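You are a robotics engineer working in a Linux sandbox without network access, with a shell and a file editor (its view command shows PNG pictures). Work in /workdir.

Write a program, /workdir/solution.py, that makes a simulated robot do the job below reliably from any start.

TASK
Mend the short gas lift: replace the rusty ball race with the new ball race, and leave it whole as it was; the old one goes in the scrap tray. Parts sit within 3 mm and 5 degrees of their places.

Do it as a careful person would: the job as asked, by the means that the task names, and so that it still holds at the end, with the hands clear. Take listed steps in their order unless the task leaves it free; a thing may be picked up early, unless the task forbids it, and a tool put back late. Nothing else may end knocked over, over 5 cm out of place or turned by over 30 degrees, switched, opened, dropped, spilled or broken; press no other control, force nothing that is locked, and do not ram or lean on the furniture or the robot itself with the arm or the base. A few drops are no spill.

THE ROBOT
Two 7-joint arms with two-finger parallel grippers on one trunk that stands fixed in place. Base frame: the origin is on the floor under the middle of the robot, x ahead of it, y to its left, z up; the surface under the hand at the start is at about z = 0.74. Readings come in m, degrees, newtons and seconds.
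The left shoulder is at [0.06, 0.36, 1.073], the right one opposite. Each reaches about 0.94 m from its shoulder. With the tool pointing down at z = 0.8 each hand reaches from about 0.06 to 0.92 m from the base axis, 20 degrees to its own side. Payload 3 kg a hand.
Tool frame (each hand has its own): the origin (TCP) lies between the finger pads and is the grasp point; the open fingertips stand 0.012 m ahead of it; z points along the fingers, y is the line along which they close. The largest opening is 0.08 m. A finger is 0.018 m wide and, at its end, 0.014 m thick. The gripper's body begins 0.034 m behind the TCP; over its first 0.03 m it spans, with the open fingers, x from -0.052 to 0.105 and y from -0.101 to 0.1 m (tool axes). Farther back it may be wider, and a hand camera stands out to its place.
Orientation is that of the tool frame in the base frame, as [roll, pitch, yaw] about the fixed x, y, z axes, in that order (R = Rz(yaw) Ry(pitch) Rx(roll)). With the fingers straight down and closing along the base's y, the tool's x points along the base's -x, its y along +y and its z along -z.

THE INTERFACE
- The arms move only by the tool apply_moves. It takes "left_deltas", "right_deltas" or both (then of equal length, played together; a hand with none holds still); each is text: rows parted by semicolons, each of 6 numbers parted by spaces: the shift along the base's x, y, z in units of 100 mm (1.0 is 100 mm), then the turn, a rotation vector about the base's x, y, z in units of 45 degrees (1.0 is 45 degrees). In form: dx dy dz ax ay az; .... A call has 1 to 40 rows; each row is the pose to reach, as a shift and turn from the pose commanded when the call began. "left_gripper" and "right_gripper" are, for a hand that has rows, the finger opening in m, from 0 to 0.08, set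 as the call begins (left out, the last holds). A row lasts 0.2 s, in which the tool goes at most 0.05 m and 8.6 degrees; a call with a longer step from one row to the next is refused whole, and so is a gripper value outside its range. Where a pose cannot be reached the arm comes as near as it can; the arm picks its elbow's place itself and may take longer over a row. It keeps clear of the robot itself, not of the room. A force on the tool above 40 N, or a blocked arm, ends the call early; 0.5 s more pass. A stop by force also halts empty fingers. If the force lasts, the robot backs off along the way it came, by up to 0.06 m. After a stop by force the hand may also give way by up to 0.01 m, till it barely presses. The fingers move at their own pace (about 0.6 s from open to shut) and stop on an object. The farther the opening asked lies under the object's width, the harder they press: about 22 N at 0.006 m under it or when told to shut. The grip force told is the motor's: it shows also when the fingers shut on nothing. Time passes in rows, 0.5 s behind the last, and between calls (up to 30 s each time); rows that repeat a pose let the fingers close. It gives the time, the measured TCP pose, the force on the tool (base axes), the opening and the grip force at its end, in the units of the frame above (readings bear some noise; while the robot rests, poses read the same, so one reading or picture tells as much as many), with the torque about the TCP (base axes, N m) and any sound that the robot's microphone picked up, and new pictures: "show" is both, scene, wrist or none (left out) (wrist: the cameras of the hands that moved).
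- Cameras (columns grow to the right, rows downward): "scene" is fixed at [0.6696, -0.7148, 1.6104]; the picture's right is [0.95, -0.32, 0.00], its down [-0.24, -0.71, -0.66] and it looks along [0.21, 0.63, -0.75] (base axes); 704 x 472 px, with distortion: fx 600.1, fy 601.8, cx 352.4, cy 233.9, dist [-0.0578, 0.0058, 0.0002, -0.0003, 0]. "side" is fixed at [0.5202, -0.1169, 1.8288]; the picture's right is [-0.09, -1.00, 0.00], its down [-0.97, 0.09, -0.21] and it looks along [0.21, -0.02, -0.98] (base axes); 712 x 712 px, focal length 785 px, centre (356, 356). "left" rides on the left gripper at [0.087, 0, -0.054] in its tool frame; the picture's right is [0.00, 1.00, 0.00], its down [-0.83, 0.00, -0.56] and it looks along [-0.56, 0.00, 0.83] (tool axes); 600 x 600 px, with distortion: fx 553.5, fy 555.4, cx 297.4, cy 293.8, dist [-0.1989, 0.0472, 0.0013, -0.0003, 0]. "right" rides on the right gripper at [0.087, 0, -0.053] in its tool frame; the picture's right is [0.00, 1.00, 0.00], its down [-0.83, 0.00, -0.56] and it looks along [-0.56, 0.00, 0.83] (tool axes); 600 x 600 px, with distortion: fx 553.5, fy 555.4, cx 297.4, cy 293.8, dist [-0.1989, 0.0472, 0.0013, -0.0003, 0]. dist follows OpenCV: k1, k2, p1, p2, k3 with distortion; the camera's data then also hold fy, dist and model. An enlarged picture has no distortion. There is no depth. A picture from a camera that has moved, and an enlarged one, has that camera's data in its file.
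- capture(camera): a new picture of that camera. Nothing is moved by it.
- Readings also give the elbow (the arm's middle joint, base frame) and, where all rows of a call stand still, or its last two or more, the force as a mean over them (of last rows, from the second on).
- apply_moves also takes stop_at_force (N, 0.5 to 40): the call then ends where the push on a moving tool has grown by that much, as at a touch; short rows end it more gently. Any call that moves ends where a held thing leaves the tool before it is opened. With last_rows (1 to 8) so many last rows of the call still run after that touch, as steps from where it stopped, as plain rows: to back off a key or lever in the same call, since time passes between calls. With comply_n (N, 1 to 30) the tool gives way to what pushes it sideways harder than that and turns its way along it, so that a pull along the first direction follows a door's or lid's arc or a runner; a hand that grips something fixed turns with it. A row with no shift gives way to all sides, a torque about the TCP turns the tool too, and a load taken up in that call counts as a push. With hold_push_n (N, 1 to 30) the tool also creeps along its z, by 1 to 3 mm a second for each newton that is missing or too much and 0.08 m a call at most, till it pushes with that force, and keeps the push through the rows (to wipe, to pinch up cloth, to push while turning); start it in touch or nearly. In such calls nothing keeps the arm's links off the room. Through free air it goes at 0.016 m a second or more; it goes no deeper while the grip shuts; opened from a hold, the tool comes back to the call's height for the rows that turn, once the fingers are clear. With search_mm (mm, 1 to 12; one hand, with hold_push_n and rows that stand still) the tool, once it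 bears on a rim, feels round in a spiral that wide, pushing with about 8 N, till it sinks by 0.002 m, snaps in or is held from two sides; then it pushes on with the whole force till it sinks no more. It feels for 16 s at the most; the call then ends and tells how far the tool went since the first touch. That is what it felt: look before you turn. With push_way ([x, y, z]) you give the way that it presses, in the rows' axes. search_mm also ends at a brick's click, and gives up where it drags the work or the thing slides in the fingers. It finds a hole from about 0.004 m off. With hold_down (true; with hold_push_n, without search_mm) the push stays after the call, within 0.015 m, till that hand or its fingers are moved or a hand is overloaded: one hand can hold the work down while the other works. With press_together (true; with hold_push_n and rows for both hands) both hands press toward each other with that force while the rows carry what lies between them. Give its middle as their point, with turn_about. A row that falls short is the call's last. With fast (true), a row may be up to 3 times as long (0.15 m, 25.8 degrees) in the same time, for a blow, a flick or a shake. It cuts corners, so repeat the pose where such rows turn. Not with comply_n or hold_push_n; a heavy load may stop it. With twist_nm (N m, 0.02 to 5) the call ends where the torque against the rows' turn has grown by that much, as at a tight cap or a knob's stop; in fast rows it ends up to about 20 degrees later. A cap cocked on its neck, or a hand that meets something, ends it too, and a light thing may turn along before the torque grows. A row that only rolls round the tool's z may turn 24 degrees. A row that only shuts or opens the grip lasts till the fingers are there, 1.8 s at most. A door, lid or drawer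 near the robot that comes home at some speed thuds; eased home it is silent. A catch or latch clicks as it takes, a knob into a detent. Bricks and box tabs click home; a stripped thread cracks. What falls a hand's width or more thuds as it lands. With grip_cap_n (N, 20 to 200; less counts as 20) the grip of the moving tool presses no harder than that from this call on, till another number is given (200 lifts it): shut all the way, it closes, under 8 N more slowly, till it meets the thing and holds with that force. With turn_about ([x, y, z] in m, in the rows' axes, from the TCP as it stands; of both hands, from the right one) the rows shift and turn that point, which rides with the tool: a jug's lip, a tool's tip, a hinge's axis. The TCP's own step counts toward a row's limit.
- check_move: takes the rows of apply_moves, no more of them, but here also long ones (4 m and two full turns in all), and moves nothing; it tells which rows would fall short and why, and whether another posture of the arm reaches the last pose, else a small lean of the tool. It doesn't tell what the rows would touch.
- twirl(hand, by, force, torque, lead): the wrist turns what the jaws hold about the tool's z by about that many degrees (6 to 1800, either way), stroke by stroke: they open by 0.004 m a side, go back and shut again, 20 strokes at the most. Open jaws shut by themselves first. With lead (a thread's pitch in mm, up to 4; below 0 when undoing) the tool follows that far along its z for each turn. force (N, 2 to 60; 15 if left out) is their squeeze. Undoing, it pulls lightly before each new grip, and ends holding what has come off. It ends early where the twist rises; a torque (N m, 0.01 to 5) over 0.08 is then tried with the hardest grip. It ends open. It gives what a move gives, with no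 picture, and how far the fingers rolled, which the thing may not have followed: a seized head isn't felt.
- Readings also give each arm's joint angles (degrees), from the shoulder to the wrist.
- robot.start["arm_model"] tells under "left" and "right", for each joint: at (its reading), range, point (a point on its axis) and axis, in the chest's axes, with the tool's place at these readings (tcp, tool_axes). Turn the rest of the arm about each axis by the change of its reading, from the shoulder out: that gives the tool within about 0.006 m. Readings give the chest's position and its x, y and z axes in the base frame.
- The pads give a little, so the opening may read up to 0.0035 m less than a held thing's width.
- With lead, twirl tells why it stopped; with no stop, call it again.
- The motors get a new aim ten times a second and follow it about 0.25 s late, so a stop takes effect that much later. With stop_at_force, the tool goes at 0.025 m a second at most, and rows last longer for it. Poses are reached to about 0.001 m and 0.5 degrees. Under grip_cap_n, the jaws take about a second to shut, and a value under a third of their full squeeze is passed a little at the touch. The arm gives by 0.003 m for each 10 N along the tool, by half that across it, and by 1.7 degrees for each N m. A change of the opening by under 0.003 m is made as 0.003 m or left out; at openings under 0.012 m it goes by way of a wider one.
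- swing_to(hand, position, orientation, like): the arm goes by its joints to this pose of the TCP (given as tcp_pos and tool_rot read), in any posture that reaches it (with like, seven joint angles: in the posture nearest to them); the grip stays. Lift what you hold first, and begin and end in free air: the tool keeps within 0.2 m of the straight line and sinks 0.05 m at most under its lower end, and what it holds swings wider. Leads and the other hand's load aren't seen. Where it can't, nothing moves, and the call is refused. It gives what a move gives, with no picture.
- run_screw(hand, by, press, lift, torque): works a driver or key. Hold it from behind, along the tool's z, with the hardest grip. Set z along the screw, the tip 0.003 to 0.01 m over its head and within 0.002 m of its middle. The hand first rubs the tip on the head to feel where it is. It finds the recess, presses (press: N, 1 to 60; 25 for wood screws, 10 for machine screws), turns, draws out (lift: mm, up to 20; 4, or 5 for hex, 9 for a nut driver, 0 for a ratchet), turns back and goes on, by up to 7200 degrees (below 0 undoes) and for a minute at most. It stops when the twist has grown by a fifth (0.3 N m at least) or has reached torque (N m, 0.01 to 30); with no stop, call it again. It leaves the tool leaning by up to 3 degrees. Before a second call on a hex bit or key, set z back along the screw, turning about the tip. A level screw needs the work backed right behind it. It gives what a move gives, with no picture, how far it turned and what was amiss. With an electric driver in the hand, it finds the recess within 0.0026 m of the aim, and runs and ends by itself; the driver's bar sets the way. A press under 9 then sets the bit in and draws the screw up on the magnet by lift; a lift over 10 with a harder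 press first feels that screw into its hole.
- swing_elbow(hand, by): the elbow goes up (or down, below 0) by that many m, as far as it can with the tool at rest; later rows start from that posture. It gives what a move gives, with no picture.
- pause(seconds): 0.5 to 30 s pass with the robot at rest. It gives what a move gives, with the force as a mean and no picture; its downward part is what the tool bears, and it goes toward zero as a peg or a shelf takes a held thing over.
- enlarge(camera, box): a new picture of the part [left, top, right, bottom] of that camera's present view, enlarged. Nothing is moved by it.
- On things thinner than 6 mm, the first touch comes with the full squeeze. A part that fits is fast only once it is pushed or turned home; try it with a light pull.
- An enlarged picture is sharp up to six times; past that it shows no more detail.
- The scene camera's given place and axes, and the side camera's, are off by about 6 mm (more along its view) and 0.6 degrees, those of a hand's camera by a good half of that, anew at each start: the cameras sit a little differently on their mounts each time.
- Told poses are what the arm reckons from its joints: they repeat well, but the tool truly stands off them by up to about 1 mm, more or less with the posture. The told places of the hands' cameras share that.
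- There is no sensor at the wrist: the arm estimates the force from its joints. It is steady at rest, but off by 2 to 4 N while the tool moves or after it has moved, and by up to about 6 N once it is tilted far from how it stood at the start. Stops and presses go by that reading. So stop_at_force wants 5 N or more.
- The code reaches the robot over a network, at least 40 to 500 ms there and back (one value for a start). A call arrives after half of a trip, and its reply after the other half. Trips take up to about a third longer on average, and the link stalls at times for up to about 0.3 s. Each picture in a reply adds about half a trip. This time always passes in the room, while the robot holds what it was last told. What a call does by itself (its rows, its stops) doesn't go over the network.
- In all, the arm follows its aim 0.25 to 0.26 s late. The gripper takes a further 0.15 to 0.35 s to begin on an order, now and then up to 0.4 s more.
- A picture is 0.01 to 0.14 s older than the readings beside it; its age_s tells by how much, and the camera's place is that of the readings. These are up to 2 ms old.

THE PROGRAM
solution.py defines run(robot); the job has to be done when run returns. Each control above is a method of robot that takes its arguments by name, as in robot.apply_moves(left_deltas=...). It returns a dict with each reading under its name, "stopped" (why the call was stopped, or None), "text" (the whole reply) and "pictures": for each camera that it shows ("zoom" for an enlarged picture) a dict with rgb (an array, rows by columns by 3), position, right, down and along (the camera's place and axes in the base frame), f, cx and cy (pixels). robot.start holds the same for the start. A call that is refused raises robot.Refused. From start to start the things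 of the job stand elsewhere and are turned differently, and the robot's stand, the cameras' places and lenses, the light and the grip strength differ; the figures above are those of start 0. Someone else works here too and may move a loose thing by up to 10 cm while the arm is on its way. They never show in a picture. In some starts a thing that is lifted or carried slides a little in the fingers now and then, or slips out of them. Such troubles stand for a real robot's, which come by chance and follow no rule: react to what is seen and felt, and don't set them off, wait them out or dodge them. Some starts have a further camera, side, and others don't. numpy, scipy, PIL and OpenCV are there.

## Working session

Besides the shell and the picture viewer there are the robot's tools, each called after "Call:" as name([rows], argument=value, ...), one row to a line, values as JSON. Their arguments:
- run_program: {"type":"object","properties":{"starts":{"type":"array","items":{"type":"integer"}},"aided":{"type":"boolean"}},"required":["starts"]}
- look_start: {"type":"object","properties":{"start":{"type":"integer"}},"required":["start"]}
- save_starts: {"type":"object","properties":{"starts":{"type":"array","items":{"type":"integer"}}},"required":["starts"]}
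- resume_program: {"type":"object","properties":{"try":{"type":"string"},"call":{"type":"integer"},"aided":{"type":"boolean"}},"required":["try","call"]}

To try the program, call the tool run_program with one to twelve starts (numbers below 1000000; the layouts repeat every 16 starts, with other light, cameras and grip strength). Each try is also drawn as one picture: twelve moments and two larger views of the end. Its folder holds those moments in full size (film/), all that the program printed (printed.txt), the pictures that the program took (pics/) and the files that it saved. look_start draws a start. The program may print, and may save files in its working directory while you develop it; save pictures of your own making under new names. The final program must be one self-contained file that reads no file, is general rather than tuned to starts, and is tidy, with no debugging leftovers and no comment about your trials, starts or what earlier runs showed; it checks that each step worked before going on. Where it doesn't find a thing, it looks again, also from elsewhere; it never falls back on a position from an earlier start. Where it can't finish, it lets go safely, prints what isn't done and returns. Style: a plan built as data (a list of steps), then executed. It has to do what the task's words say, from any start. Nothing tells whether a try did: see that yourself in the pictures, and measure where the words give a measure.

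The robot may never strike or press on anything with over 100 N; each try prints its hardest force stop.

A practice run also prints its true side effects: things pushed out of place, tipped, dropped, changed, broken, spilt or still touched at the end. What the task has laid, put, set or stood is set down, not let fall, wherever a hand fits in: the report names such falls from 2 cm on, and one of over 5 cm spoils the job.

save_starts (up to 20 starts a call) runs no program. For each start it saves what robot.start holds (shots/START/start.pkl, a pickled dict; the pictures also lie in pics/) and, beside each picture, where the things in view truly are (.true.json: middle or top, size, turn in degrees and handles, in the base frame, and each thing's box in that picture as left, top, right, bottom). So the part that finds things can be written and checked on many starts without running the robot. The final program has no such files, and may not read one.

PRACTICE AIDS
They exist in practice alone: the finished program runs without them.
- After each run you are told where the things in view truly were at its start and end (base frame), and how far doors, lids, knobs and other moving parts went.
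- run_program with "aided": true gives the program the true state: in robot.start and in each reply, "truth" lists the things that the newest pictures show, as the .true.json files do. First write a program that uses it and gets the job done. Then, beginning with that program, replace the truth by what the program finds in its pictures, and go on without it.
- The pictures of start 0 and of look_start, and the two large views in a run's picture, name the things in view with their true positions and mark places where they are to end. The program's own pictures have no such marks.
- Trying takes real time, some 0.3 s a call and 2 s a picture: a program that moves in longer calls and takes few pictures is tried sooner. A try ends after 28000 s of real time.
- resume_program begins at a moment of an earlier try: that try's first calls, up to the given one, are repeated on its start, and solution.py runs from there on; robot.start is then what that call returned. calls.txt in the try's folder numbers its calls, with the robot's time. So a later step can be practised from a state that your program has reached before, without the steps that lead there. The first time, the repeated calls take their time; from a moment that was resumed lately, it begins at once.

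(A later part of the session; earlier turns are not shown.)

Call:
run_program(starts=[0,1,3,4,8,11], aided=true)

```text
start 0: the program ran to its end; ended at 338 s after 179 calls; force stops 0; side effects: none; picture: runs/009_start0/film.png
truly, at the start (base frame, m): ball race middle [0.882, -0.292, 0.752], turned 151.0 degrees; outer tube middle [0.665, -0.125, 0.852], turned -90.0 degrees; thrust washer middle [0.665, -0.125, 0.908], turned -90.0 degrees; retaining cap middle [0.665, -0.125, 0.92], turned -90.0 degrees; scrap tray top [0.725, 0.075, 0.744], turned -90.0 degrees
truly, at the end (base frame, m): ball race middle [0.665, -0.125, 0.89], turned 158.0 degrees; outer tube middle [0.665, -0.126, 0.852], turned -135.0 degrees; thrust washer middle [0.665, -0.125, 0.908], turned 39.0 degrees; retaining cap middle [0.665, -0.125, 0.92], turned -90.0 degrees; rusty ball race middle [0.723, 0.074, 0.748], turned -90.0 degrees; scrap tray top [0.725, 0.075, 0.744], turned -90.0 degrees
 183.4 SETBACK the arm did not get where it was sent
 185.5 SETBACK the arm did not get where it was sent
 334.3 found rusty race [0.7241 0.0728 0.7474] [0. 0. 1.] 1s
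The gas lift is whole again with the new race; the rusty one is in the scrap tray.
 338.1 end cpu 24

start 1: the program ran to its end; ended at 364 s after 191 calls; force stops 0; side effects: none; picture: runs/009_start1/film.png
truly, at the start (base frame, m): ball race middle [0.796, -0.126, 0.752], turned 69.0 degrees; outer tube middle [0.665, 0.025, 0.852], turned -90.0 degrees; thrust washer middle [0.665, 0.025, 0.908], turned -90.0 degrees; retaining cap middle [0.665, 0.025, 0.92], turned -90.0 degrees; scrap tray top [0.772, 0.065, 0.744], turned 98.0 degrees
truly, at the end (base frame, m): ball race middle [0.665, 0.025, 0.89], turned 69.0 degrees; outer tube middle [0.666, 0.025, 0.852], turned -91.0 degrees; thrust washer middle [0.665, 0.025, 0.908], turned -99.0 degrees; retaining cap middle [0.665, 0.025, 0.92], turned -136.0 degrees; rusty ball race middle [0.768, 0.081, 0.748], turned -5.0 degrees; scrap tray top [0.772, 0.065, 0.744], turned 98.0 degrees
 360.2 found rusty race [0.7681 0.0812 0.7467] [0. 0. 1.] 1s
The gas lift is whole again with the new race; the rusty one is in the scrap tray.
 364.0 end cpu 24

start 3: the program ran to its end; ended at 429 s after 196 calls; force stops 0; side effects: none; picture: runs/009_start3/film.png
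truly, at the start (base frame, m): ball race middle [0.844, -0.091, 0.752], turned 151.0 degrees; outer tube middle [0.665, 0.075, 0.852], turned -90.0 degrees; thrust washer middle [0.665, 0.075, 0.908], turned -90.0 degrees; retaining cap middle [0.665, 0.075, 0.92], turned -90.0 degrees; scrap tray top [0.795, 0.104, 0.744], turned -19.0 degrees
truly, at the end (base frame, m): ball race middle [0.665, 0.075, 0.89], turned 151.0 degrees; outer tube middle [0.665, 0.075, 0.852], turned -90.0 degrees; thrust washer middle [0.665, 0.075, 0.908], turned -90.0 degrees; retaining cap middle [0.665, 0.075, 0.92], turned -120.0 degrees; rusty ball race middle [0.793, 0.104, 0.748], turned 10.0 degrees; scrap tray top [0.795, 0.104, 0.744], turned -19.0 degrees
 422.1 found rusty race [0.7939 0.105  0.7496] [0. 0. 1.] 2s
The gas lift is whole again with the new race; the rusty one is in the scrap tray.
 428.4 end cpu 26

start 4: the program ran to its end; ended at 387 s after 181 calls; force stops 0; side effects: none; picture: runs/009_start4/film.png
truly, at the start (base frame, m): ball race middle [0.705, -0.14, 0.752], turned 168.0 degrees; outer tube middle [0.665, -0.025, 0.852], turned -90.0 degrees; thrust washer middle [0.665, -0.025, 0.908], turned -90.0 degrees; retaining cap middle [0.665, -0.025, 0.92], turned -90.0 degrees; scrap tray top [0.725, 0.175, 0.744], turned -90.0 degrees; scrap tray middle [0.725, 0.175, 0.753], turned -90.0 degrees
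truly, at the end (base frame, m): ball race middle [0.665, -0.025, 0.89], turned 96.0 degrees; outer tube middle [0.665, -0.024, 0.852], turned -96.0 degrees; thrust washer middle [0.665, -0.025, 0.908], turned -90.0 degrees; retaining cap middle [0.665, -0.025, 0.92], turned -120.0 degrees; rusty ball race middle [0.725, 0.176, 0.748], turned -89.0 degrees; scrap tray top [0.725, 0.175, 0.744], turned -90.0 degrees
 382.5 found rusty race [0.7233 0.1759 0.7448] [0. 0. 1.] 1s
The gas lift is whole again with the new race; the rusty one is in the scrap tray.
 387.0 end cpu 23

start 8: the program ran to its end; ended at 354 s after 184 calls; force stops 0; side effects: none; picture: runs/009_start8/film.png
truly, at the start (base frame, m): ball race middle [0.833, -0.07, 0.752], turned 105.0 degrees; outer tube middle [0.715, 0.075, 0.852], turned -90.0 degrees; thrust washer middle [0.715, 0.075, 0.908], turned -90.0 degrees; retaining cap middle [0.715, 0.075, 0.92], turned -90.0 degrees; scrap tray top [0.775, 0.275, 0.744], turned -90.0 degrees; scrap tray middle [0.775, 0.275, 0.753], turned -90.0 degrees
truly, at the end (base frame, m): ball race middle [0.715, 0.074, 0.89], turned 105.0 degrees; outer tube middle [0.715, 0.075, 0.852], turned -90.0 degrees; thrust washer middle [0.715, 0.075, 0.908], turned -95.0 degrees; retaining cap middle [0.715, 0.075, 0.92], turned -60.0 degrees; rusty ball race middle [0.776, 0.276, 0.748], turned -77.0 degrees; scrap tray top [0.775, 0.275, 0.744], turned -90.0 degrees
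 350.1 found rusty race [0.7743 0.2752 0.7469] [0. 0. 1.] 1s
The gas lift is whole again with the new race; the rusty one is in the scrap tray.
 354.1 end cpu 22

start 11: the program ran to its end; ended at 410 s after 217 calls; force stops 0; side effects: none; picture: runs/009_start11/film.png
truly, at the start (base frame, m): ball race middle [0.822, -0.276, 0.755], turned -70.0 degrees; outer tube middle [0.665, -0.075, 0.852], turned -90.0 degrees; thrust washer middle [0.665, -0.075, 0.908], turned -90.0 degrees; retaining cap middle [0.665, -0.075, 0.92], turned -90.0 degrees; scrap tray top [0.725, 0.125, 0.744], turned -90.0 degrees; scrap tray middle [0.725, 0.125, 0.753], turned -90.0 degrees
truly, at the end (base frame, m): ball race middle [0.665, -0.075, 0.89], turned 80.0 degrees; outer tube middle [0.665, -0.075, 0.852], turned -90.0 degrees; thrust washer middle [0.665, -0.075, 0.908], turned -92.0 degrees; retaining cap middle [0.665, -0.075, 0.92], turned -119.0 degrees; rusty ball race middle [0.725, 0.126, 0.748], turned -95.0 degrees; scrap tray top [0.725, 0.125, 0.744], turned -90.0 degrees
 231.3 found new race [ 0.8237 -0.2788  0.7539] [-0.14 -0.22  0.96] 3s
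 406.1 found rusty race [0.7261 0.1261 0.7484] [0. 0. 1.] 1s
The gas lift is whole again with the new race; the rusty one is in the scrap tray.
 410.0 end cpu 27
```

```bash
cd /workdir && cut -c1-215 runs/009_start0/log.txt | sed -n '1,75p'
```

```text
   0.0 ==== STEP survey ()
   1.6   r n 5 g None f None [ 0.4496 -0.3798  1.15  ] [-180.    0. -180.] F [-0.3, 1.5, 0.2] w 0.0801 q [ -2 -31  -1 137  -1  73  -2]   
   3.3   l n 5 g 0.08 f None [0.5698 0.1004 1.1   ] [-180.    0.  180.] F [-0.3, -1.2, 2.2] w 0.0801 q [ 21   3   6 110   0  66  27]   
   4.9   l n 1 g 0.04 f None [0.5697 0.1004 1.1   ] [-180.    0.  180.] F [-0.6, -1.2, 2.4] w 0.04 q [ 21   3   6 110   0  66  27]   
   4.9 calib left [-0.0601 -1.9884 -3.1979] 0.8427172738801516 [ 0.0264 -0.0798  5.0101]
   7.9   l n 7 g 0.08 f None [0.7104 0.2001 1.0996] [-180.  -15.  180.] F [-0.8, 0.8, 1.4] w 0.0801 q [12 34  1 63  3 98 13]   
  10.5   l n 8 g 0.08 f None [0.5697 0.3501 1.1004] [180.   0. 180.] F [-0.7, 1.1, 2.2] w 0.0801 q [  6  -8  -4 123  -1  64   2]   
  13.3   l n 10 g 0.08 f None [0.5701 0.6001 1.0995] [ 180.   -0. -180.] F [-0.5, -0.4, -0.2] w 0.0801 q [ -7   2 -18 112   0  66 -25]   
  16.2   l n 10 g None f None [0.4496 0.3799 1.1505] [-180.    0.  180.] F [0.2, 0.6, 2.1] w 0.0801 q [  1 -31  -3 137  -2  74  -2]   
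  19.0   r n 11 g 0.08 f None [ 0.5704 -0.0999  1.0999] [ 180.    0. -180.] F [-0.6, 0.9, 0.4] w 0.0801 q [ 10   3  18 110  -1  66  28]   
  20.5   r n 1 g 0.04 f None [ 0.5704 -0.0999  1.1   ] [ 180.    0. -180.] F [-0.6, 0.9, 0.5] w 0.04 q [ 10   3  18 111  -1  66  28]   
  20.5 calib right [-4.7099 -0.5049 -1.8957] 0.7908427075374389 [-0.0033 -0.058   4.7652]
  23.4   r n 7 g 0.08 f None [ 0.7098 -0.2006  1.0995] [-180.  -15.  180.] F [0.0, 0.9, 0.9] w 0.0801 q [ 5 35 12 63 -3 98 16]   
  26.6   r n 8 g 0.08 f None [ 0.571  -0.3488  1.1005] [ 180.   -0. -180.] F [-1.3, 1.0, -1.3] w 0.0801 q [ -6  -7   7 122   1  65   0]   
  29.5   r n 10 g 0.08 f None [ 0.5694 -0.5999  1.1002] [-180.    0.  180.] F [-1.0, 1.7, -0.4] w 0.0801 q [-18   1  -8 112   0  66 -25]   
  29.5   tray True [ 0.7262  0.0744 89.775 ] [([0.725, 0.075, 0.744], -90.0)] 0.8s
  29.5   lift [ 0.666 -0.124  0.74 ] race [ 0.88  -0.292  0.752]
  29.5 ==== STEP bring ('cap', 'bay')
  29.5 TAKE cap bay [ 0.666  -0.124   0.9205] [0. 0. 1.]
  29.5   plan cap bay right [ 0.666  -0.124   0.9267  0.      0.      0.    ] 0.3s
  37.5   r n 16 g 0.039999999999999994 f None [ 0.6657 -0.1257  0.9666] [-180.    0.  180.] F [0.4, 1.0, 0.8] w 0.04 q [ 11  24  12 102  -6  54  25]   
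  37.5     fit v10 CAP [ 0.6651 -0.1243  0.9197] [0. 0. 1.] m 0.69 d [-0.9 -0.3 -0.8] col [ 0.87 -0.13 -0.83] TRUE retaining cap err [ 0.1  0.7 -0.3] tilt 0 0.3s
  37.5   plan cap bay right [ 0.6651 -0.1243  0.9259  0.      0.      0.    ] 0.0s
  41.0   r n 12 g None f 7 [ 0.665  -0.1246  0.9256] [180.  -0. 180.] F [0.2, 0.4, -0.1] w 0.04 q [ 11  27  11 104  -6  50  25]   
  42.2   r n 1 g 0.0 f None [ 0.665  -0.1241  0.9258] [180.  -0. 180.] F [0.3, 0.6, -0.1] w 0.0213 q [ 11  27  11 104  -6  50  25]   
  43.3   r n 2 g None f None [ 0.665  -0.1241  0.9258] [180.  -0. 180.] F [0.3, 0.5, -0.1] w 0.0213 q [ 11  27  11 104  -6  50  25]   
  46.7   r n 14 g None f None [ 0.6652 -0.1245  0.952 ] [180.  -0. 180.] F [0.2, 1.5, -0.6] w 0.0213 q [ 11  25  12 103  -6  53  25]  pop 
  46.7 PUT cap bay bay [ 0.672 -0.388  0.74 ]
  46.7     fit v11 CAP [ 0.6653 -0.1244  0.9463] [ 0. -0.  1.] m 0.55 d [0.1 0.  0.5] col [ 0.74 -0.08 -1.  ] TRUE retaining cap err [0.3 0.6 0.3] tilt 0 0.3s
  54.4   r n 29 g None f None [ 0.6724 -0.3867  0.7877] [-180.    0.  180.] F [-1.6, 0.9, -0.8] w 0.0213 q [ -9  37   6 112  -7  32   2]   
  54.4     fit v12 CAP [ 0.6724 -0.387   0.7815] [-0.  0.  1.] m 0.58 d [-0.1 -0.3 -0.4] col [ 0.78 -0.06 -0.93] TRUE retaining cap err [ 0.4  1.  -0.5] tilt 0 0.2s
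  57.9   r n 12 g None f 6 [ 0.6716 -0.3879  0.7531] [-180.    0.  180.] F [-0.6, 1.1, -0.6] w 0.0213 q [ -8  41   6 111  -8  29   2] stopped in row 12 (right hand): the force on the tool changed by as much as was a
  59.1   r n 1 g 0.034 f None [ 0.6716 -0.3879  0.753 ] [-180.    0.  180.] F [-0.6, 1.1, -0.5] w 0.0343 q [ -8  41   6 111  -8  29   2]   
  60.3   r n 3 g None f None [ 0.6714 -0.3879  0.7923] [-180.    0.  180.] F [0.0, -0.1, -0.8] w 0.0343 q [ -9  36   6 112  -7  32   2]   
  60.3     fit v13 CAP [ 0.672  -0.3879  0.7469] [0. 0. 1.] m 0.67 d [ 0.4  0.3 -0. ] col [ 0.86 -0.11 -0.84] TRUE retaining cap err [ 1.   1.1 -0.1] tilt 0 0.2s
  60.3 ==== STEP bring ('top washer', 'bay')
  60.3 TAKE top washer bay [ 0.6651 -0.1243  0.9079] [0. 0. 1.]
  60.3   plan top washer bay right [ 0.6651 -0.1243  0.918   0.      0.      0.    ] 0.3s
  64.9   r n 15 g 0.0452 f None [ 0.6655 -0.1242  0.9585] [-180.    0.  180.] F [-1.4, 0.9, 1.1] w 0.0453 q [  9  25  14 102  -7  54  26]   
  64.9     fit v14 WASHER [ 0.6643 -0.1244  0.9084] [0. 0. 1.] m 0.64 d [-0.8 -0.1  0.5] col [ 0.05 -0.09 -0.25] TRUE thrust washer err [-0.7  0.6  0.4] tilt 0 0.3s
  64.9   plan top washer bay right [ 0.6643 -0.1244  0.9186  0.      0.      0.    ] 0.1s
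  68.4   r n 12 g None f 7 [ 0.664  -0.1244  0.9187] [-180.    0.  180.] F [-1.1, 0.4, 0.7] w 0.0453 q [  9  28  13 104  -8  49  26]   
  70.2   r n 1 g 0.0 f None [ 0.664  -0.1245  0.9183] [-180.    0.  180.] F [-1.2, 1.0, 0.6] w 0.0262 q [  9  28  13 104  -8  49  26]   
  71.2   r n 2 g None f None [ 0.664  -0.1245  0.9183] [-180.    0.  180.] F [-1.1, 1.1, 0.6] w 0.0262 q [  9  28  13 104  -8  49  26]   
  72.8   r n 5 g None f None [ 0.6639 -0.1247  0.9528] [-180.    0.  180.] F [0.6, 1.0, 0.3] w 0.0262 q [  9  25  14 103  -7  53  26]   
  72.8 PUT top washer bay bay [ 0.64   -0.004   0.7394]
  72.8     fit v15 WASHER [ 0.6647 -0.125   0.9423] [0. 0. 1.] m 0.74 d [ 0.8 -0.2 -0.3] col [ 0.05 -0.1  -0.08] TRUE thrust washer err [-0.3  1.   0.3] tilt 0 0.3s
  77.4   r n 17 g None f None [ 0.6399 -0.0045  0.7885] [ 180.    0. -120.] F [-0.9, 0.8, 0.1] w 0.0262 q [ 13  48  21  94 -22  42 -15]   
  77.4     fit v16 WASHER [ 0.6395 -0.0032  0.7778] [ 0. -0.  1.] m 0.67 d [-1.   0.7 -0.2] col [ 0.05 -0.09 -0.17] TRUE thrust washer err [-1.5  1.8 -0.2] tilt 0 0.3s
  80.8   r n 12 g None f 6 [ 0.64   -0.0051  0.7542] [-180.    0. -120.] F [-0.5, 1.2, 0.3] w 0.0262 q [ 15  52  19  93 -24  40 -15] stopped in row 12 (right hand): the force on the tool changed by as much as was as
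  82.1   r n 1 g 0.0392 f None [ 0.6401 -0.0051  0.7542] [-180.    0. -120.] F [-0.5, 1.1, 0.6] w 0.0392 q [ 15  52  19  93 -24  40 -15]   
  83.3   r n 3 g None f None [ 0.6398 -0.0055  0.7939] [-180.    0. -120.] F [0.3, 1.5, 0.0] w 0.0392 q [ 14  47  20  95 -22  42 -16]   
  83.3     fit v17 WASHER [ 0.6401 -0.004   0.7435] [0. 0. 1.] m 0.77 d [ 0.5 -0.2  0. ] col [ 0.04 -0.05 -0.12] TRUE thrust washer err [-0.9  2.   0.5] tilt 0 0.3s
  83.3 ==== STEP bring ('tube', 'bay')
  83.3 TAKE tube bay [ 0.6643 -0.1244  0.8516] [0. 0. 1.]
  83.3   plan tube bay right [ 0.6643 -0.1244  0.8966 60.      0.      0.    ] 0.0s
  86.7   r n 11 g 0.0679 f None [ 0.6646 -0.1247  0.9533] [ 180.    0. -120.] F [-1.0, 1.8, -1.4] w 0.0682 q [  0  26  24 103 -13  54 -31]   
  86.7     fit v18 TUBE [ 0.6644 -0.1232  0.8511] [0. 0. 1.] m 0.59 d [ 0.1  1.2 -0.5] col [ 0.04 -0.03 -1.18] TRUE outer tube err [-0.6  1.8 -0.9] tilt 0 0.4s
  86.7   plan tube bay right [ 0.6644 -0.1232  0.8961 60.      0.      0.    ] 0.1s
  91.1   r n 16 g None f 7 [ 0.664  -0.1229  0.8953] [ 180.    0. -120.] F [-0.9, 2.3, -0.1] w 0.0682 q [  2  31  22 104 -15  48 -29]   
  92.9   r n 1 g 0.0 f None [ 0.6643 -0.1233  0.8955] [ 180.    0. -120.] F [-0.7, 2.1, -0.2] w 0.0499 q [  2  31  22 104 -15  48 -29]   
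  93.9   r n 2 g None f None [ 0.6643 -0.1233  0.8955] [ 180.    0. -120.] F [-0.7, 2.1, -0.1] w 0.0499 q [  2  31  22 104 -15  48 -29]   
  98.1   r n 18 g None f None [ 0.664  -0.123   1.0357] [ 180.   -0. -120.] F [0.0, 1.6, -1.9] w 0.0499 q [  0  21  25  98 -10  64 -33]   
  98.1 PUT tube bay bay [ 0.784 -0.164  0.74 ]
  98.1     fit v19 TUBE [ 0.6632 -0.1226  0.9915] [0.   0.01 1.  ] m 0.58 d [-0.7  0.4  0.8] col [ 0.04 -0.05 -1.24] TRUE outer tube err [-0.8  2.4 -0.5] tilt 0 0.4s
 102.8   r n 17 g None f None [ 0.7839 -0.1641  0.8711] [ 180.    0. -165.] F [-1.0, 1.0, -0.3] w 0.0499 q [  6  50  13  73 -12  58   5]   
 102.8     fit v20 TUBE [ 0.7842 -0.1642  0.8273] [0. 0. 1.] m 0.60 d [ 0.5 -1.   0.4] col [ 0.06 -0.1  -1.24] TRUE outer tube err [ 0.2  1.8 -0.7] tilt 0 0.4s
 106.5   r n 12 g None f 6 [ 0.7852 -0.1645  0.8361] [ 180.    0. -165.] F [0.4, 0.0, 0.3] w 0.0499 q [  6  54  12  72 -12  55   6] stopped in row 12 (right hand): the force on the tool changed by as much as was ask
 107.7   r n 1 g 0.0619 f None [ 0.7843 -0.164   0.8359] [ 180.    0. -165.] F [0.1, 0.2, 0.5] w 0.062 q [  6  53  12  73 -12  55   6]   
 109.0   r n 3 g None f None [ 0.7845 -0.1644  0.8755] [ 180.    0. -165.] F [0.1, 1.8, 0.3] w 0.062 q [  6  50  13  73 -11  58   6]   
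 109.0     fit v21 TUBE [ 0.7842 -0.1639  0.7921] [0. 0. 1.] m 0.62 d [-1.4  0.7 -0.2] col [ 0.06 -0.1  -1.2 ] TRUE outer tube err [ 0.2  1.1 -0.9] tilt 0 0.3s
 109.0 ==== STEP bring ('upper washer', 'bay')
 109.0 TAKE upper washer bay [ 0.6644 -0.1232  0.8969] [0. 0. 1.]
 109.0   plan upper washer bay right [ 0.6644 -0.1232  0.907  15.      0.      0.    ] 0.3s
 112.0   r n 8 g 0.0452 f None [ 0.6634 -0.1237  0.9531] [ 180.    0. -165.] F [-0.4, 0.8, 1.0] w 0.0451 q [  7  25  16 103  -8  53  12]   
```

```bash
cd /workdir && grep -n -A42 "STEP bring ('new race'" runs/009_start0/log.txt | cut -c1-260; grep -h "thread\|calib\| tray \|  lift" runs/009*/log.txt | grep -v "plan\|TAKE\|PUT\|STEP"| cut -c1-150
```

```text
113: 166.7 ==== STEP bring ('new race', 'rod')
114- 166.7 TAKE new race rod [ 0.88  -0.292  0.752] [0. 0. 1.]
115- 166.7   plan new race rod right [ 0.88   -0.292   0.7638  0.     15.      0.    ] 0.0s
116- 171.2   l n 17 g None f None [0.4497 0.3798 1.1493] [-180.   -0.  180.] F [-2.1, -0.4, 2.2] w 0.0376 q [ -5 -30   2 137   1  74  -4]   
117- 175.8   r n 19 g 0.0366 f None [ 0.8806 -0.2919  0.8038] [180.  15. 180.] F [-0.2, 2.3, -1.8] w 0.0365 q [ 2 65  5 59 -8 41  9]   
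118- 175.8     fit v32 RACE [ 0.8826 -0.291   0.7519] [0. 0. 1.] m 0.69 d [ 2.6  1.  -0.1] col [-0.54 -0.48 -0.61] TRUE ball race err [ 0.6  1.  -0.1] tilt 0 0.3s
119- 175.8   plan new race rod right [ 0.8826 -0.291   0.7636 45.     15.      0.    ] 0.0s
120- 180.5   r n 17 g 0.0366 f None [ 0.8827 -0.2911  0.8044] [-180.   15. -135.] F [-1.9, 1.1, -0.2] w 0.0365 q [ -6  70  17  51  -7  49 -42]   
121- 180.5     fit v33 RACE [ 0.882  -0.2905  0.7521] [0. 0. 1.] m 0.72 d [-0.6  0.5  0.2] col [-0.53 -0.49 -0.63] TRUE ball race err [-0.   1.5  0.1] tilt 0 0.3s
122- 180.5   plan new race rod right [  0.882   -0.2905   0.7641 135.     -20.       0.    ] 0.0s
123- 183.4   r n 28 g 0.0366 f None [ 0.8808 -0.2919  0.9514] [-180.    9. -121.] F [-0.6, 0.5, -0.4] w 0.0365 q [ -2  68  18  30  -9  77 -54]   
124- 183.4 SETBACK the arm did not get where it was sent
125- 184.4   r n 1 g 0.0465 f None [ 0.8808 -0.292   0.9516] [-180.    9. -121.] F [-0.5, 0.4, -0.4] w 0.0464 q [ -2  68  18  30  -9  77 -54]   
126- 185.5   r n 3 g None f None [ 0.8788 -0.2917  0.9712] [-180.    9. -121.] F [-0.1, 0.9, -0.4] w 0.0464 q [ -1  69  16  26  -8  80 -54]   
127- 185.5 SETBACK the arm did not get where it was sent
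128- 185.5 TAKE new race rod [ 0.882  -0.2905  0.7521] [0. 0. 1.]
129- 185.5   plan new race rod right [ 0.882  -0.2905  0.7638 -0.     15.      0.    ] 0.0s
130- 189.9   r n 16 g 0.0366 f None [ 0.8817 -0.2908  0.8042] [180.  15. 180.] F [-1.9, -0.1, -0.5] w 0.0365 q [ 7 66 -3 59  2 40  4]   
131- 189.9     fit v34 RACE [ 0.8825 -0.2913  0.7515] [0. 0. 1.] m 0.72 d [ 0.5 -0.7 -0.6] col [-0.54 -0.48 -0.59] TRUE ball race err [ 0.5  0.7 -0.5] tilt 0 0.3s
132- 189.9   plan new race rod right [ 0.8825 -0.2913  0.7633 45.     15.      0.    ] 0.0s
133- 194.7   r n 17 g 0.0366 f None [ 0.8826 -0.2901  0.8029] [-180.   15. -135.] F [0.2, 1.8, -1.0] w 0.0365 q [ -2  70  10  51   2  49 -45]   
134- 194.7     fit v35 RACE [ 0.8816 -0.2906  0.7523] [0. 0. 1.] m 0.73 d [-0.9  0.6  0.8] col [-0.53 -0.49 -0.64] TRUE ball race err [-0.4  1.4  0.3] tilt 0 0.3s
135- 194.7   plan new race rod right [ 0.8816 -0.2906  0.7641 45.     15.      0.    ] 0.0s
136- 198.2   r n 12 g None f 7 [ 0.8814 -0.2915  0.7651] [-180.   15. -135.] F [-0.8, 1.5, -1.2] w 0.0365 q [ -1  75  10  47   2  48 -46]   
137- 199.4   r n 1 g 0.0 f None [ 0.8812 -0.2916  0.7646] [-180.   15. -135.] F [0.3, 1.9, -1.4] w 0.0233 q [ -1  75  10  46   2  48 -46]   
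138- 200.4   r n 2 g None f None [ 0.8812 -0.2917  0.7642] [-180.   15. -135.] F [0.3, 1.9, -1.4] w 0.0233 q [ -1  75  10  46   2  48 -46]   
139- 202.1   r n 5 g None f None [ 0.8815 -0.2917  0.7987] [ 180.   15. -135.] F [0.3, 1.0, -0.9] w 0.0233 q [ -2  70  10  51   2  49 -45]   
140- 202.1 PUT new race rod bay None
141- 202.1     fit v36 RACE [ 0.8813 -0.2905  0.7867] [0. 0. 1.] m 0.70 d [-0.1  1.2 -0.2] col [-0.33 -0.36 -0.84] TRUE ball race err [-0.7  1.5 -0.3] tilt 0 0.3s
142- 208.4   r n 26 g None f None [ 0.6652 -0.1255  0.955 ] [-180.   15. -135.] F [-0.3, 1.0, -0.8] w 0.0233 q [  7  20  14 115   3  32 -28]   
143- 208.4     fit v37 RACE [ 0.6653 -0.1246  0.9429] [0. 0. 1.] m 0.69 d [ 0.2 -0.3 -0.1] col [-0.36 -0.38 -0.95] TRUE ball race err [-0.7  2.4 -0.1] tilt 0 0.3s
144- 208.4     fit v37 ROD_TIP [ 0.6637 -0.1237  0.9231] [0. 0. 1.] m 0.71 d [-1.4  1.6  0.1] col [ 0.04 -0.07 -0.19]  0.0s
145- 212.6   r n 15 g None f 10 [ 0.6637 -0.1246  0.9025] [-180.   15. -135.] F [0.5, 3.9, 6.6] w 0.0229 q [  8  25  13 116   2  26 -27]   
146- 212.6   thread True [0.1 0.  0.4] [0.5 3.9 6.6]
147- 214.6   r n 1 g 0.0376 f None [ 0.6636 -0.1246  0.9025] [-180.   15. -135.] F [-0.5, 1.4, 0.7] w 0.0378 q [  8  25  14 116   2  26 -27]   
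148- 215.9   r n 3 g None f None [ 0.6632 -0.1252  0.9496] [-180.   15. -135.] F [0.1, 1.0, -0.3] w 0.0378 q [  7  20  14 116   3  31 -27]   
149- 215.9     fit v38 RACE [ 0.6643 -0.1233  0.89  ] [0. 0. 1.] m 0.53 d [ 0.5  0.4 -0.4] col [-0.46 -0.42 -0.77] TRUE ball race err [-0.7  1.7 -0. ] tilt 0 0.3s
150- 215.9 ==== STEP bring ('upper washer', 'rod')
151- 215.9 TAKE upper washer rod [ 0.6236 -0.2441  0.7434] [0. 0. 1.]
152- 215.9   plan upper washer rod right [ 0.6236 -0.2441  0.7536 15.      0.      0.    ] 0.0s
153- 219.8   r n 14 g 0.0382 f None [ 0.624  -0.2439  0.7939] [ 180.    0. -164.] F [-1.8, 1.3, 1.1] w 0.0378 q [  8  31   4 121  -4  28  -2]   
154- 219.8     fit v39 WASHER [ 0.6237 -0.244   0.7433] [0. 0. 1.] m 0.80 d [ 0.1  0.1 -0.2] col [ 0.05 -0.1  -0.11] TRUE thrust washer err [-0.3  2.   0.3] tilt 0 0.3s
155- 219.8   plan upper washer rod right [ 0.6237 -0.244   0.7534 15.      0.      0.    ] 0.0s
   4.9 calib left [-0.0601 -1.9884 -3.1979] 0.8427172738801516 [ 0.0264 -0.0798  5.0101]
  20.5 calib right [-4.7099 -0.5049 -1.8957] 0.7908427075374389 [-0.0033 -0.058   4.7652]
  29.5   tray True [ 0.7262  0.0744 89.775 ] [([0.725, 0.075, 0.744], -90.0)] 0.8s
  29.5   lift [ 0.666 -0.124  0.74 ] race [ 0.88  -0.292  0.752]
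 156.8   tray True [ 0.724   0.0749 89.9796] [([0.725, 0.075, 0.744], -90.0), ([0.725, 0.075, 0.753], -90.0)] 0.2s
 166.7   tray True [ 0.724   0.0747 89.8315] [([0.725, 0.075, 0.744], -90.0), ([0.725, 0.075, 0.753], -90.0)] 0.2s
 212.6   thread True [0.1 0.  0.4] [0.5 3.9 6.6]
 235.6   thread True [ 0.3 -0.  -0.4] [-0.5  0.2  4.6]
 262.6   thread True [-0.5 -0.1 -1. ] [-1.1  0.8  2.3]
 292.0   thread True [-0.1  0.5 -0.8] [-0.8  1.   1.9]
 320.6   thread True [ 0.6  0.6 -0.7] [ 1.4  4.3 -0.7]
 330.4   tray True [ 0.7227  0.0751 89.1272] [([0.725, 0.075, 0.744], -90.0), ([0.725, 0.075, 0.753], -90.0)] 0.2s
   5.8 calib left [-1.2465 -4.4421  5.5674] 0.7655610842067277 [-0.0196 -0.012   5.0982]
  21.0 calib right [-3.3952 -1.379   1.6675] 0.8552758277447762 [-0.0308 -0.0087  4.9281]
  28.9   tray True [ 0.767   0.066  98.3058] [([0.772, 0.065, 0.744], 98.0)] 0.9s
  28.9   lift [0.664 0.026 0.74 ] race [ 0.794 -0.124  0.752]
 174.1   tray True [ 0.771   0.0627 98.0892] [([0.772, 0.065, 0.744], 98.0), ([0.772, 0.065, 0.753], 98.0)] 0.2s
 184.1   tray True [ 0.771   0.063  98.3829] [([0.772, 0.065, 0.744], 98.0), ([0.772, 0.065, 0.753], 98.0)] 0.2s
 210.8   thread True [ 0.3  0.2 -0.5] [-0.4 -1.1  5.2]
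 245.1   thread True [ 0.7 -0.1 -0. ] [-3.1 -0.2  6.7]
 278.4   thread True [ 0.9  0.4 -0.5] [-2.4  0.2  4.9]
 311.4   thread True [ 0.8  0.1 -0.9] [-2.1  0.1  4.9]
 334.4   thread True [0.7 0.3 0.3] [1.7 3.5 4.7]
 356.5   tray True [ 0.7669  0.066  98.4809] [([0.772, 0.065, 0.744], 98.0), ([0.772, 0.065, 0.753], 98.0)] 0.2s
   5.1 calib left [ 5.5492 -1.0117  2.6226] 0.6406333990663009 [-0.0685  0.0186  5.0801]
   9.6 calib left [ 4.978  -0.9286  2.7262] 0.6682749594981762 [-0.0685  0.0186  5.0801]
  14.0 calib left [ 5.3531 -0.8443  2.6827] 0.6872471006214803 [-0.0685  0.0186  5.0801]
  19.0 calib left [ 5.3531 -0.8443  2.6827] 0.6872471006214803 [-0.0685  0.0186  5.0801]
  26.5 calib right [-3.6511 -1.127   2.6187] 0.7743286417358662 [-0.0299 -0.0028  4.9968]
  34.8   tray True [ 0.7285  0.1259 88.9649] [([0.725, 0.125, 0.744], -90.0)] 0.9s
  34.8   lift [ 0.666 -0.076  0.74 ] race None
 170.5   tray True [ 0.7249  0.1255 89.5769] [([0.725, 0.125, 0.744], -90.0), ([0.725, 0.125, 0.753], -90.0)] 0.2s
 180.5   tray True [ 0.7248  0.1253 89.639 ] [([0.725, 0.125, 0.744], -90.0), ([0.725, 0.125, 0.753], -90.0)] 0.2s
 265.0   thread True [0.6 0.3 0.2] [ 0.  -0.3  6.7]
 292.8   thread True [-0.1 -0.7 -0.4] [-1.4 -1.8  5.1]
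 329.6   thread True [ 0.1 -0.4 -0.8] [ 0.1 -0.9  4. ]
 357.1   thread True [ 0.7  0.1 -0.6] [ 1.1 -0.9  4.8]
 383.5   thread True [ 0.  -0.4  0.1] [-0.5 -2.4  6.1]
 402.3   tray True [ 0.7275  0.126  88.9575] [([0.725, 0.125, 0.744], -90.0), ([0.725, 0.125, 0.753], -90.0)] 0.2s
   6.7 calib left [ 1.5881 -4.4018  1.9946] 0.6009006799912078 [-0.0197 -0.0089  4.9748]
  12.2 calib left [ 1.3041 -4.2638  2.0425] 0.6667975153039704 [-0.0197 -0.0089  4.9748]
  18.2 calib left [ 1.3041 -4.2638  2.0425] 0.6667975153039704 [-0.0197 -0.0089  4.9748]
  24.0 calib left [ 1.3041 -4.2638  2.0425] 0.6667975153039704 [-0.0197 -0.0089  4.9748]
  32.7 calib right [-1.3181 -0.578   1.0239] 0.7860441217640181 [-0.0084 -0.0276  4.9427]
  42.5   tray True [  0.7941   0.1065 -19.2079] [([0.795, 0.104, 0.744], -19.0)] 0.7s
  42.5   lift [0.666 0.076 0.74 ] race [ 0.842 -0.09   0.752]
 205.2   tray True [  0.7933   0.1037 -19.1303] [([0.795, 0.104, 0.744], -19.0), ([0.795, 0.104, 0.753], -19.0)] 0.2s
 216.8   tray True [  0.7947   0.1026 -19.288 ] [([0.795, 0.104, 0.744], -19.0), ([0.795, 0.104, 0.753], -19.0)] 0.2s
 252.0   thread True [-0.1  0.3 -0.3] [-2.4 -1.   2.5]
 295.9   thread True [ 0.2 -0.4 -0.4] [ 0.4 -1.2  1.1]
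 331.5   thread True [ 1.  -0.9 -1. ] [ 0.6 -1.4  4. ]
 364.4   thread True [ 0.2  0.4 -1. ] [-0.2 -0.5  2. ]
 395.7   thread True [1.1 0.1 0.1] [-0.4  1.3  6.6]
 416.1   tray True [  0.7939   0.1065 -19.4443] [([0.795, 0.104, 0.744], -19.0), ([0.795, 0.104, 0.753], -19.0)] 0.2s
   6.3 calib left [-3.0126  0.2612  6.1937] 0.837923202804584 [-0.0058 -0.0279  5.0809]
  24.2 calib right [-4.5655  2.1228  2.8458] 0.7646409683493585 [ 0.0116 -0.025   5.0484]
  34.0   tray True [ 0.7203  0.1751 90.1736] [([0.725, 0.175, 0.744], -90.0)] 0.8s
  34.0   lift [ 0.664 -0.024  0.74 ] race [ 0.704 -0.138  0.752]
 188.0   tray True [ 0.7256  0.1762 90.1624] [([0.725, 0.175, 0.744], -90.0), ([0.725, 0.175, 0.753], -90.0)] 0.2s
 199.2   tray True [ 0.7254  0.1741 90.387 ] [([0.725, 0.175, 0.744], -90.0), ([0.725, 0.175, 0.753], -90.0)] 0.2s
 234.3   thread True [ 0.8  0.5 -0.5] [ 2.  -0.9  3.3]
 264.1   thread True [ 0.4 -0.2  0.8] [-2.7 -1.4  4.5]
 297.7   thread True [0.5 0.3 1.3] [-2.2 -2.1  5.9]
 323.1   thread True [0.7 0.2 0.2] [-2.5 -1.1  6.5]
 357.5   thread True [ 0.7 -0.2  0.3] [-2.6  2.   6.7]
 378.0   tray True [ 0.7178  0.1729 89.9779] [([0.725, 0.175, 0.744], -90.0), ([0.725, 0.175, 0.753], -90.0)] 0.2s
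   6.2 calib left [0.5042 1.8566 2.6426] 0.8402234590395954 [-0.0001 -0.057   4.9808]
  21.8 calib right [ 0.335  -1.1908  5.7271] 0.6918289673682456 [-0.0082 -0.0368  4.8485]
  26.1 calib right [ 0.335  -1.1908  5.7271] 0.6918289673682456 [-0.0082 -0.0368  4.8485]
  30.5 calib right [ 0.335  -1.1908  5.7271] 0.6918289673682456 [-0.0082 -0.0368  4.8485]
  35.2 calib right [ 0.335  -1.1908  5.7271] 0.6918289673682456 [-0.0082 -0.0368  4.8485]
  35.2   tray True [ 0.775   0.2752 89.5744] [([0.775, 0.275, 0.744], -90.0)] 0.6s
  35.2   lift [0.712 0.076 0.74 ] race [ 0.83  -0.068  0.752]
 176.1   tray True [ 0.7756  0.276  89.7046] [([0.775, 0.275, 0.744], -90.0), ([0.775, 0.275, 0.753], -90.0)] 0.2s
 186.1   tray True [ 0.7759  0.276  89.6493] [([0.775, 0.275, 0.744], -90.0), ([0.775, 0.275, 0.753], -90.0)] 0.2s
 212.3   thread True [ 0.3 -0.2 -0.2] [-0.1 -0.9  3.2]
 238.5   thread True [-0.5 -0.   0.3] [ 0.7 -1.1  5.2]
 272.5   thread True [0.2 0.1 0.5] [-0.2 -0.5  4.9]
 295.1   thread True [0.9 0.3 0. ] [2.8 0.5 4.2]
 324.2   thread True [ 0.5 -0.2  0.1] [ 0.  -1.4  5. ]
 346.3   tray True [ 0.7716  0.2753 89.2148] [([0.775, 0.275, 0.744], -90.0), ([0.775, 0.275, 0.753], -90.0)] 0.2s
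```

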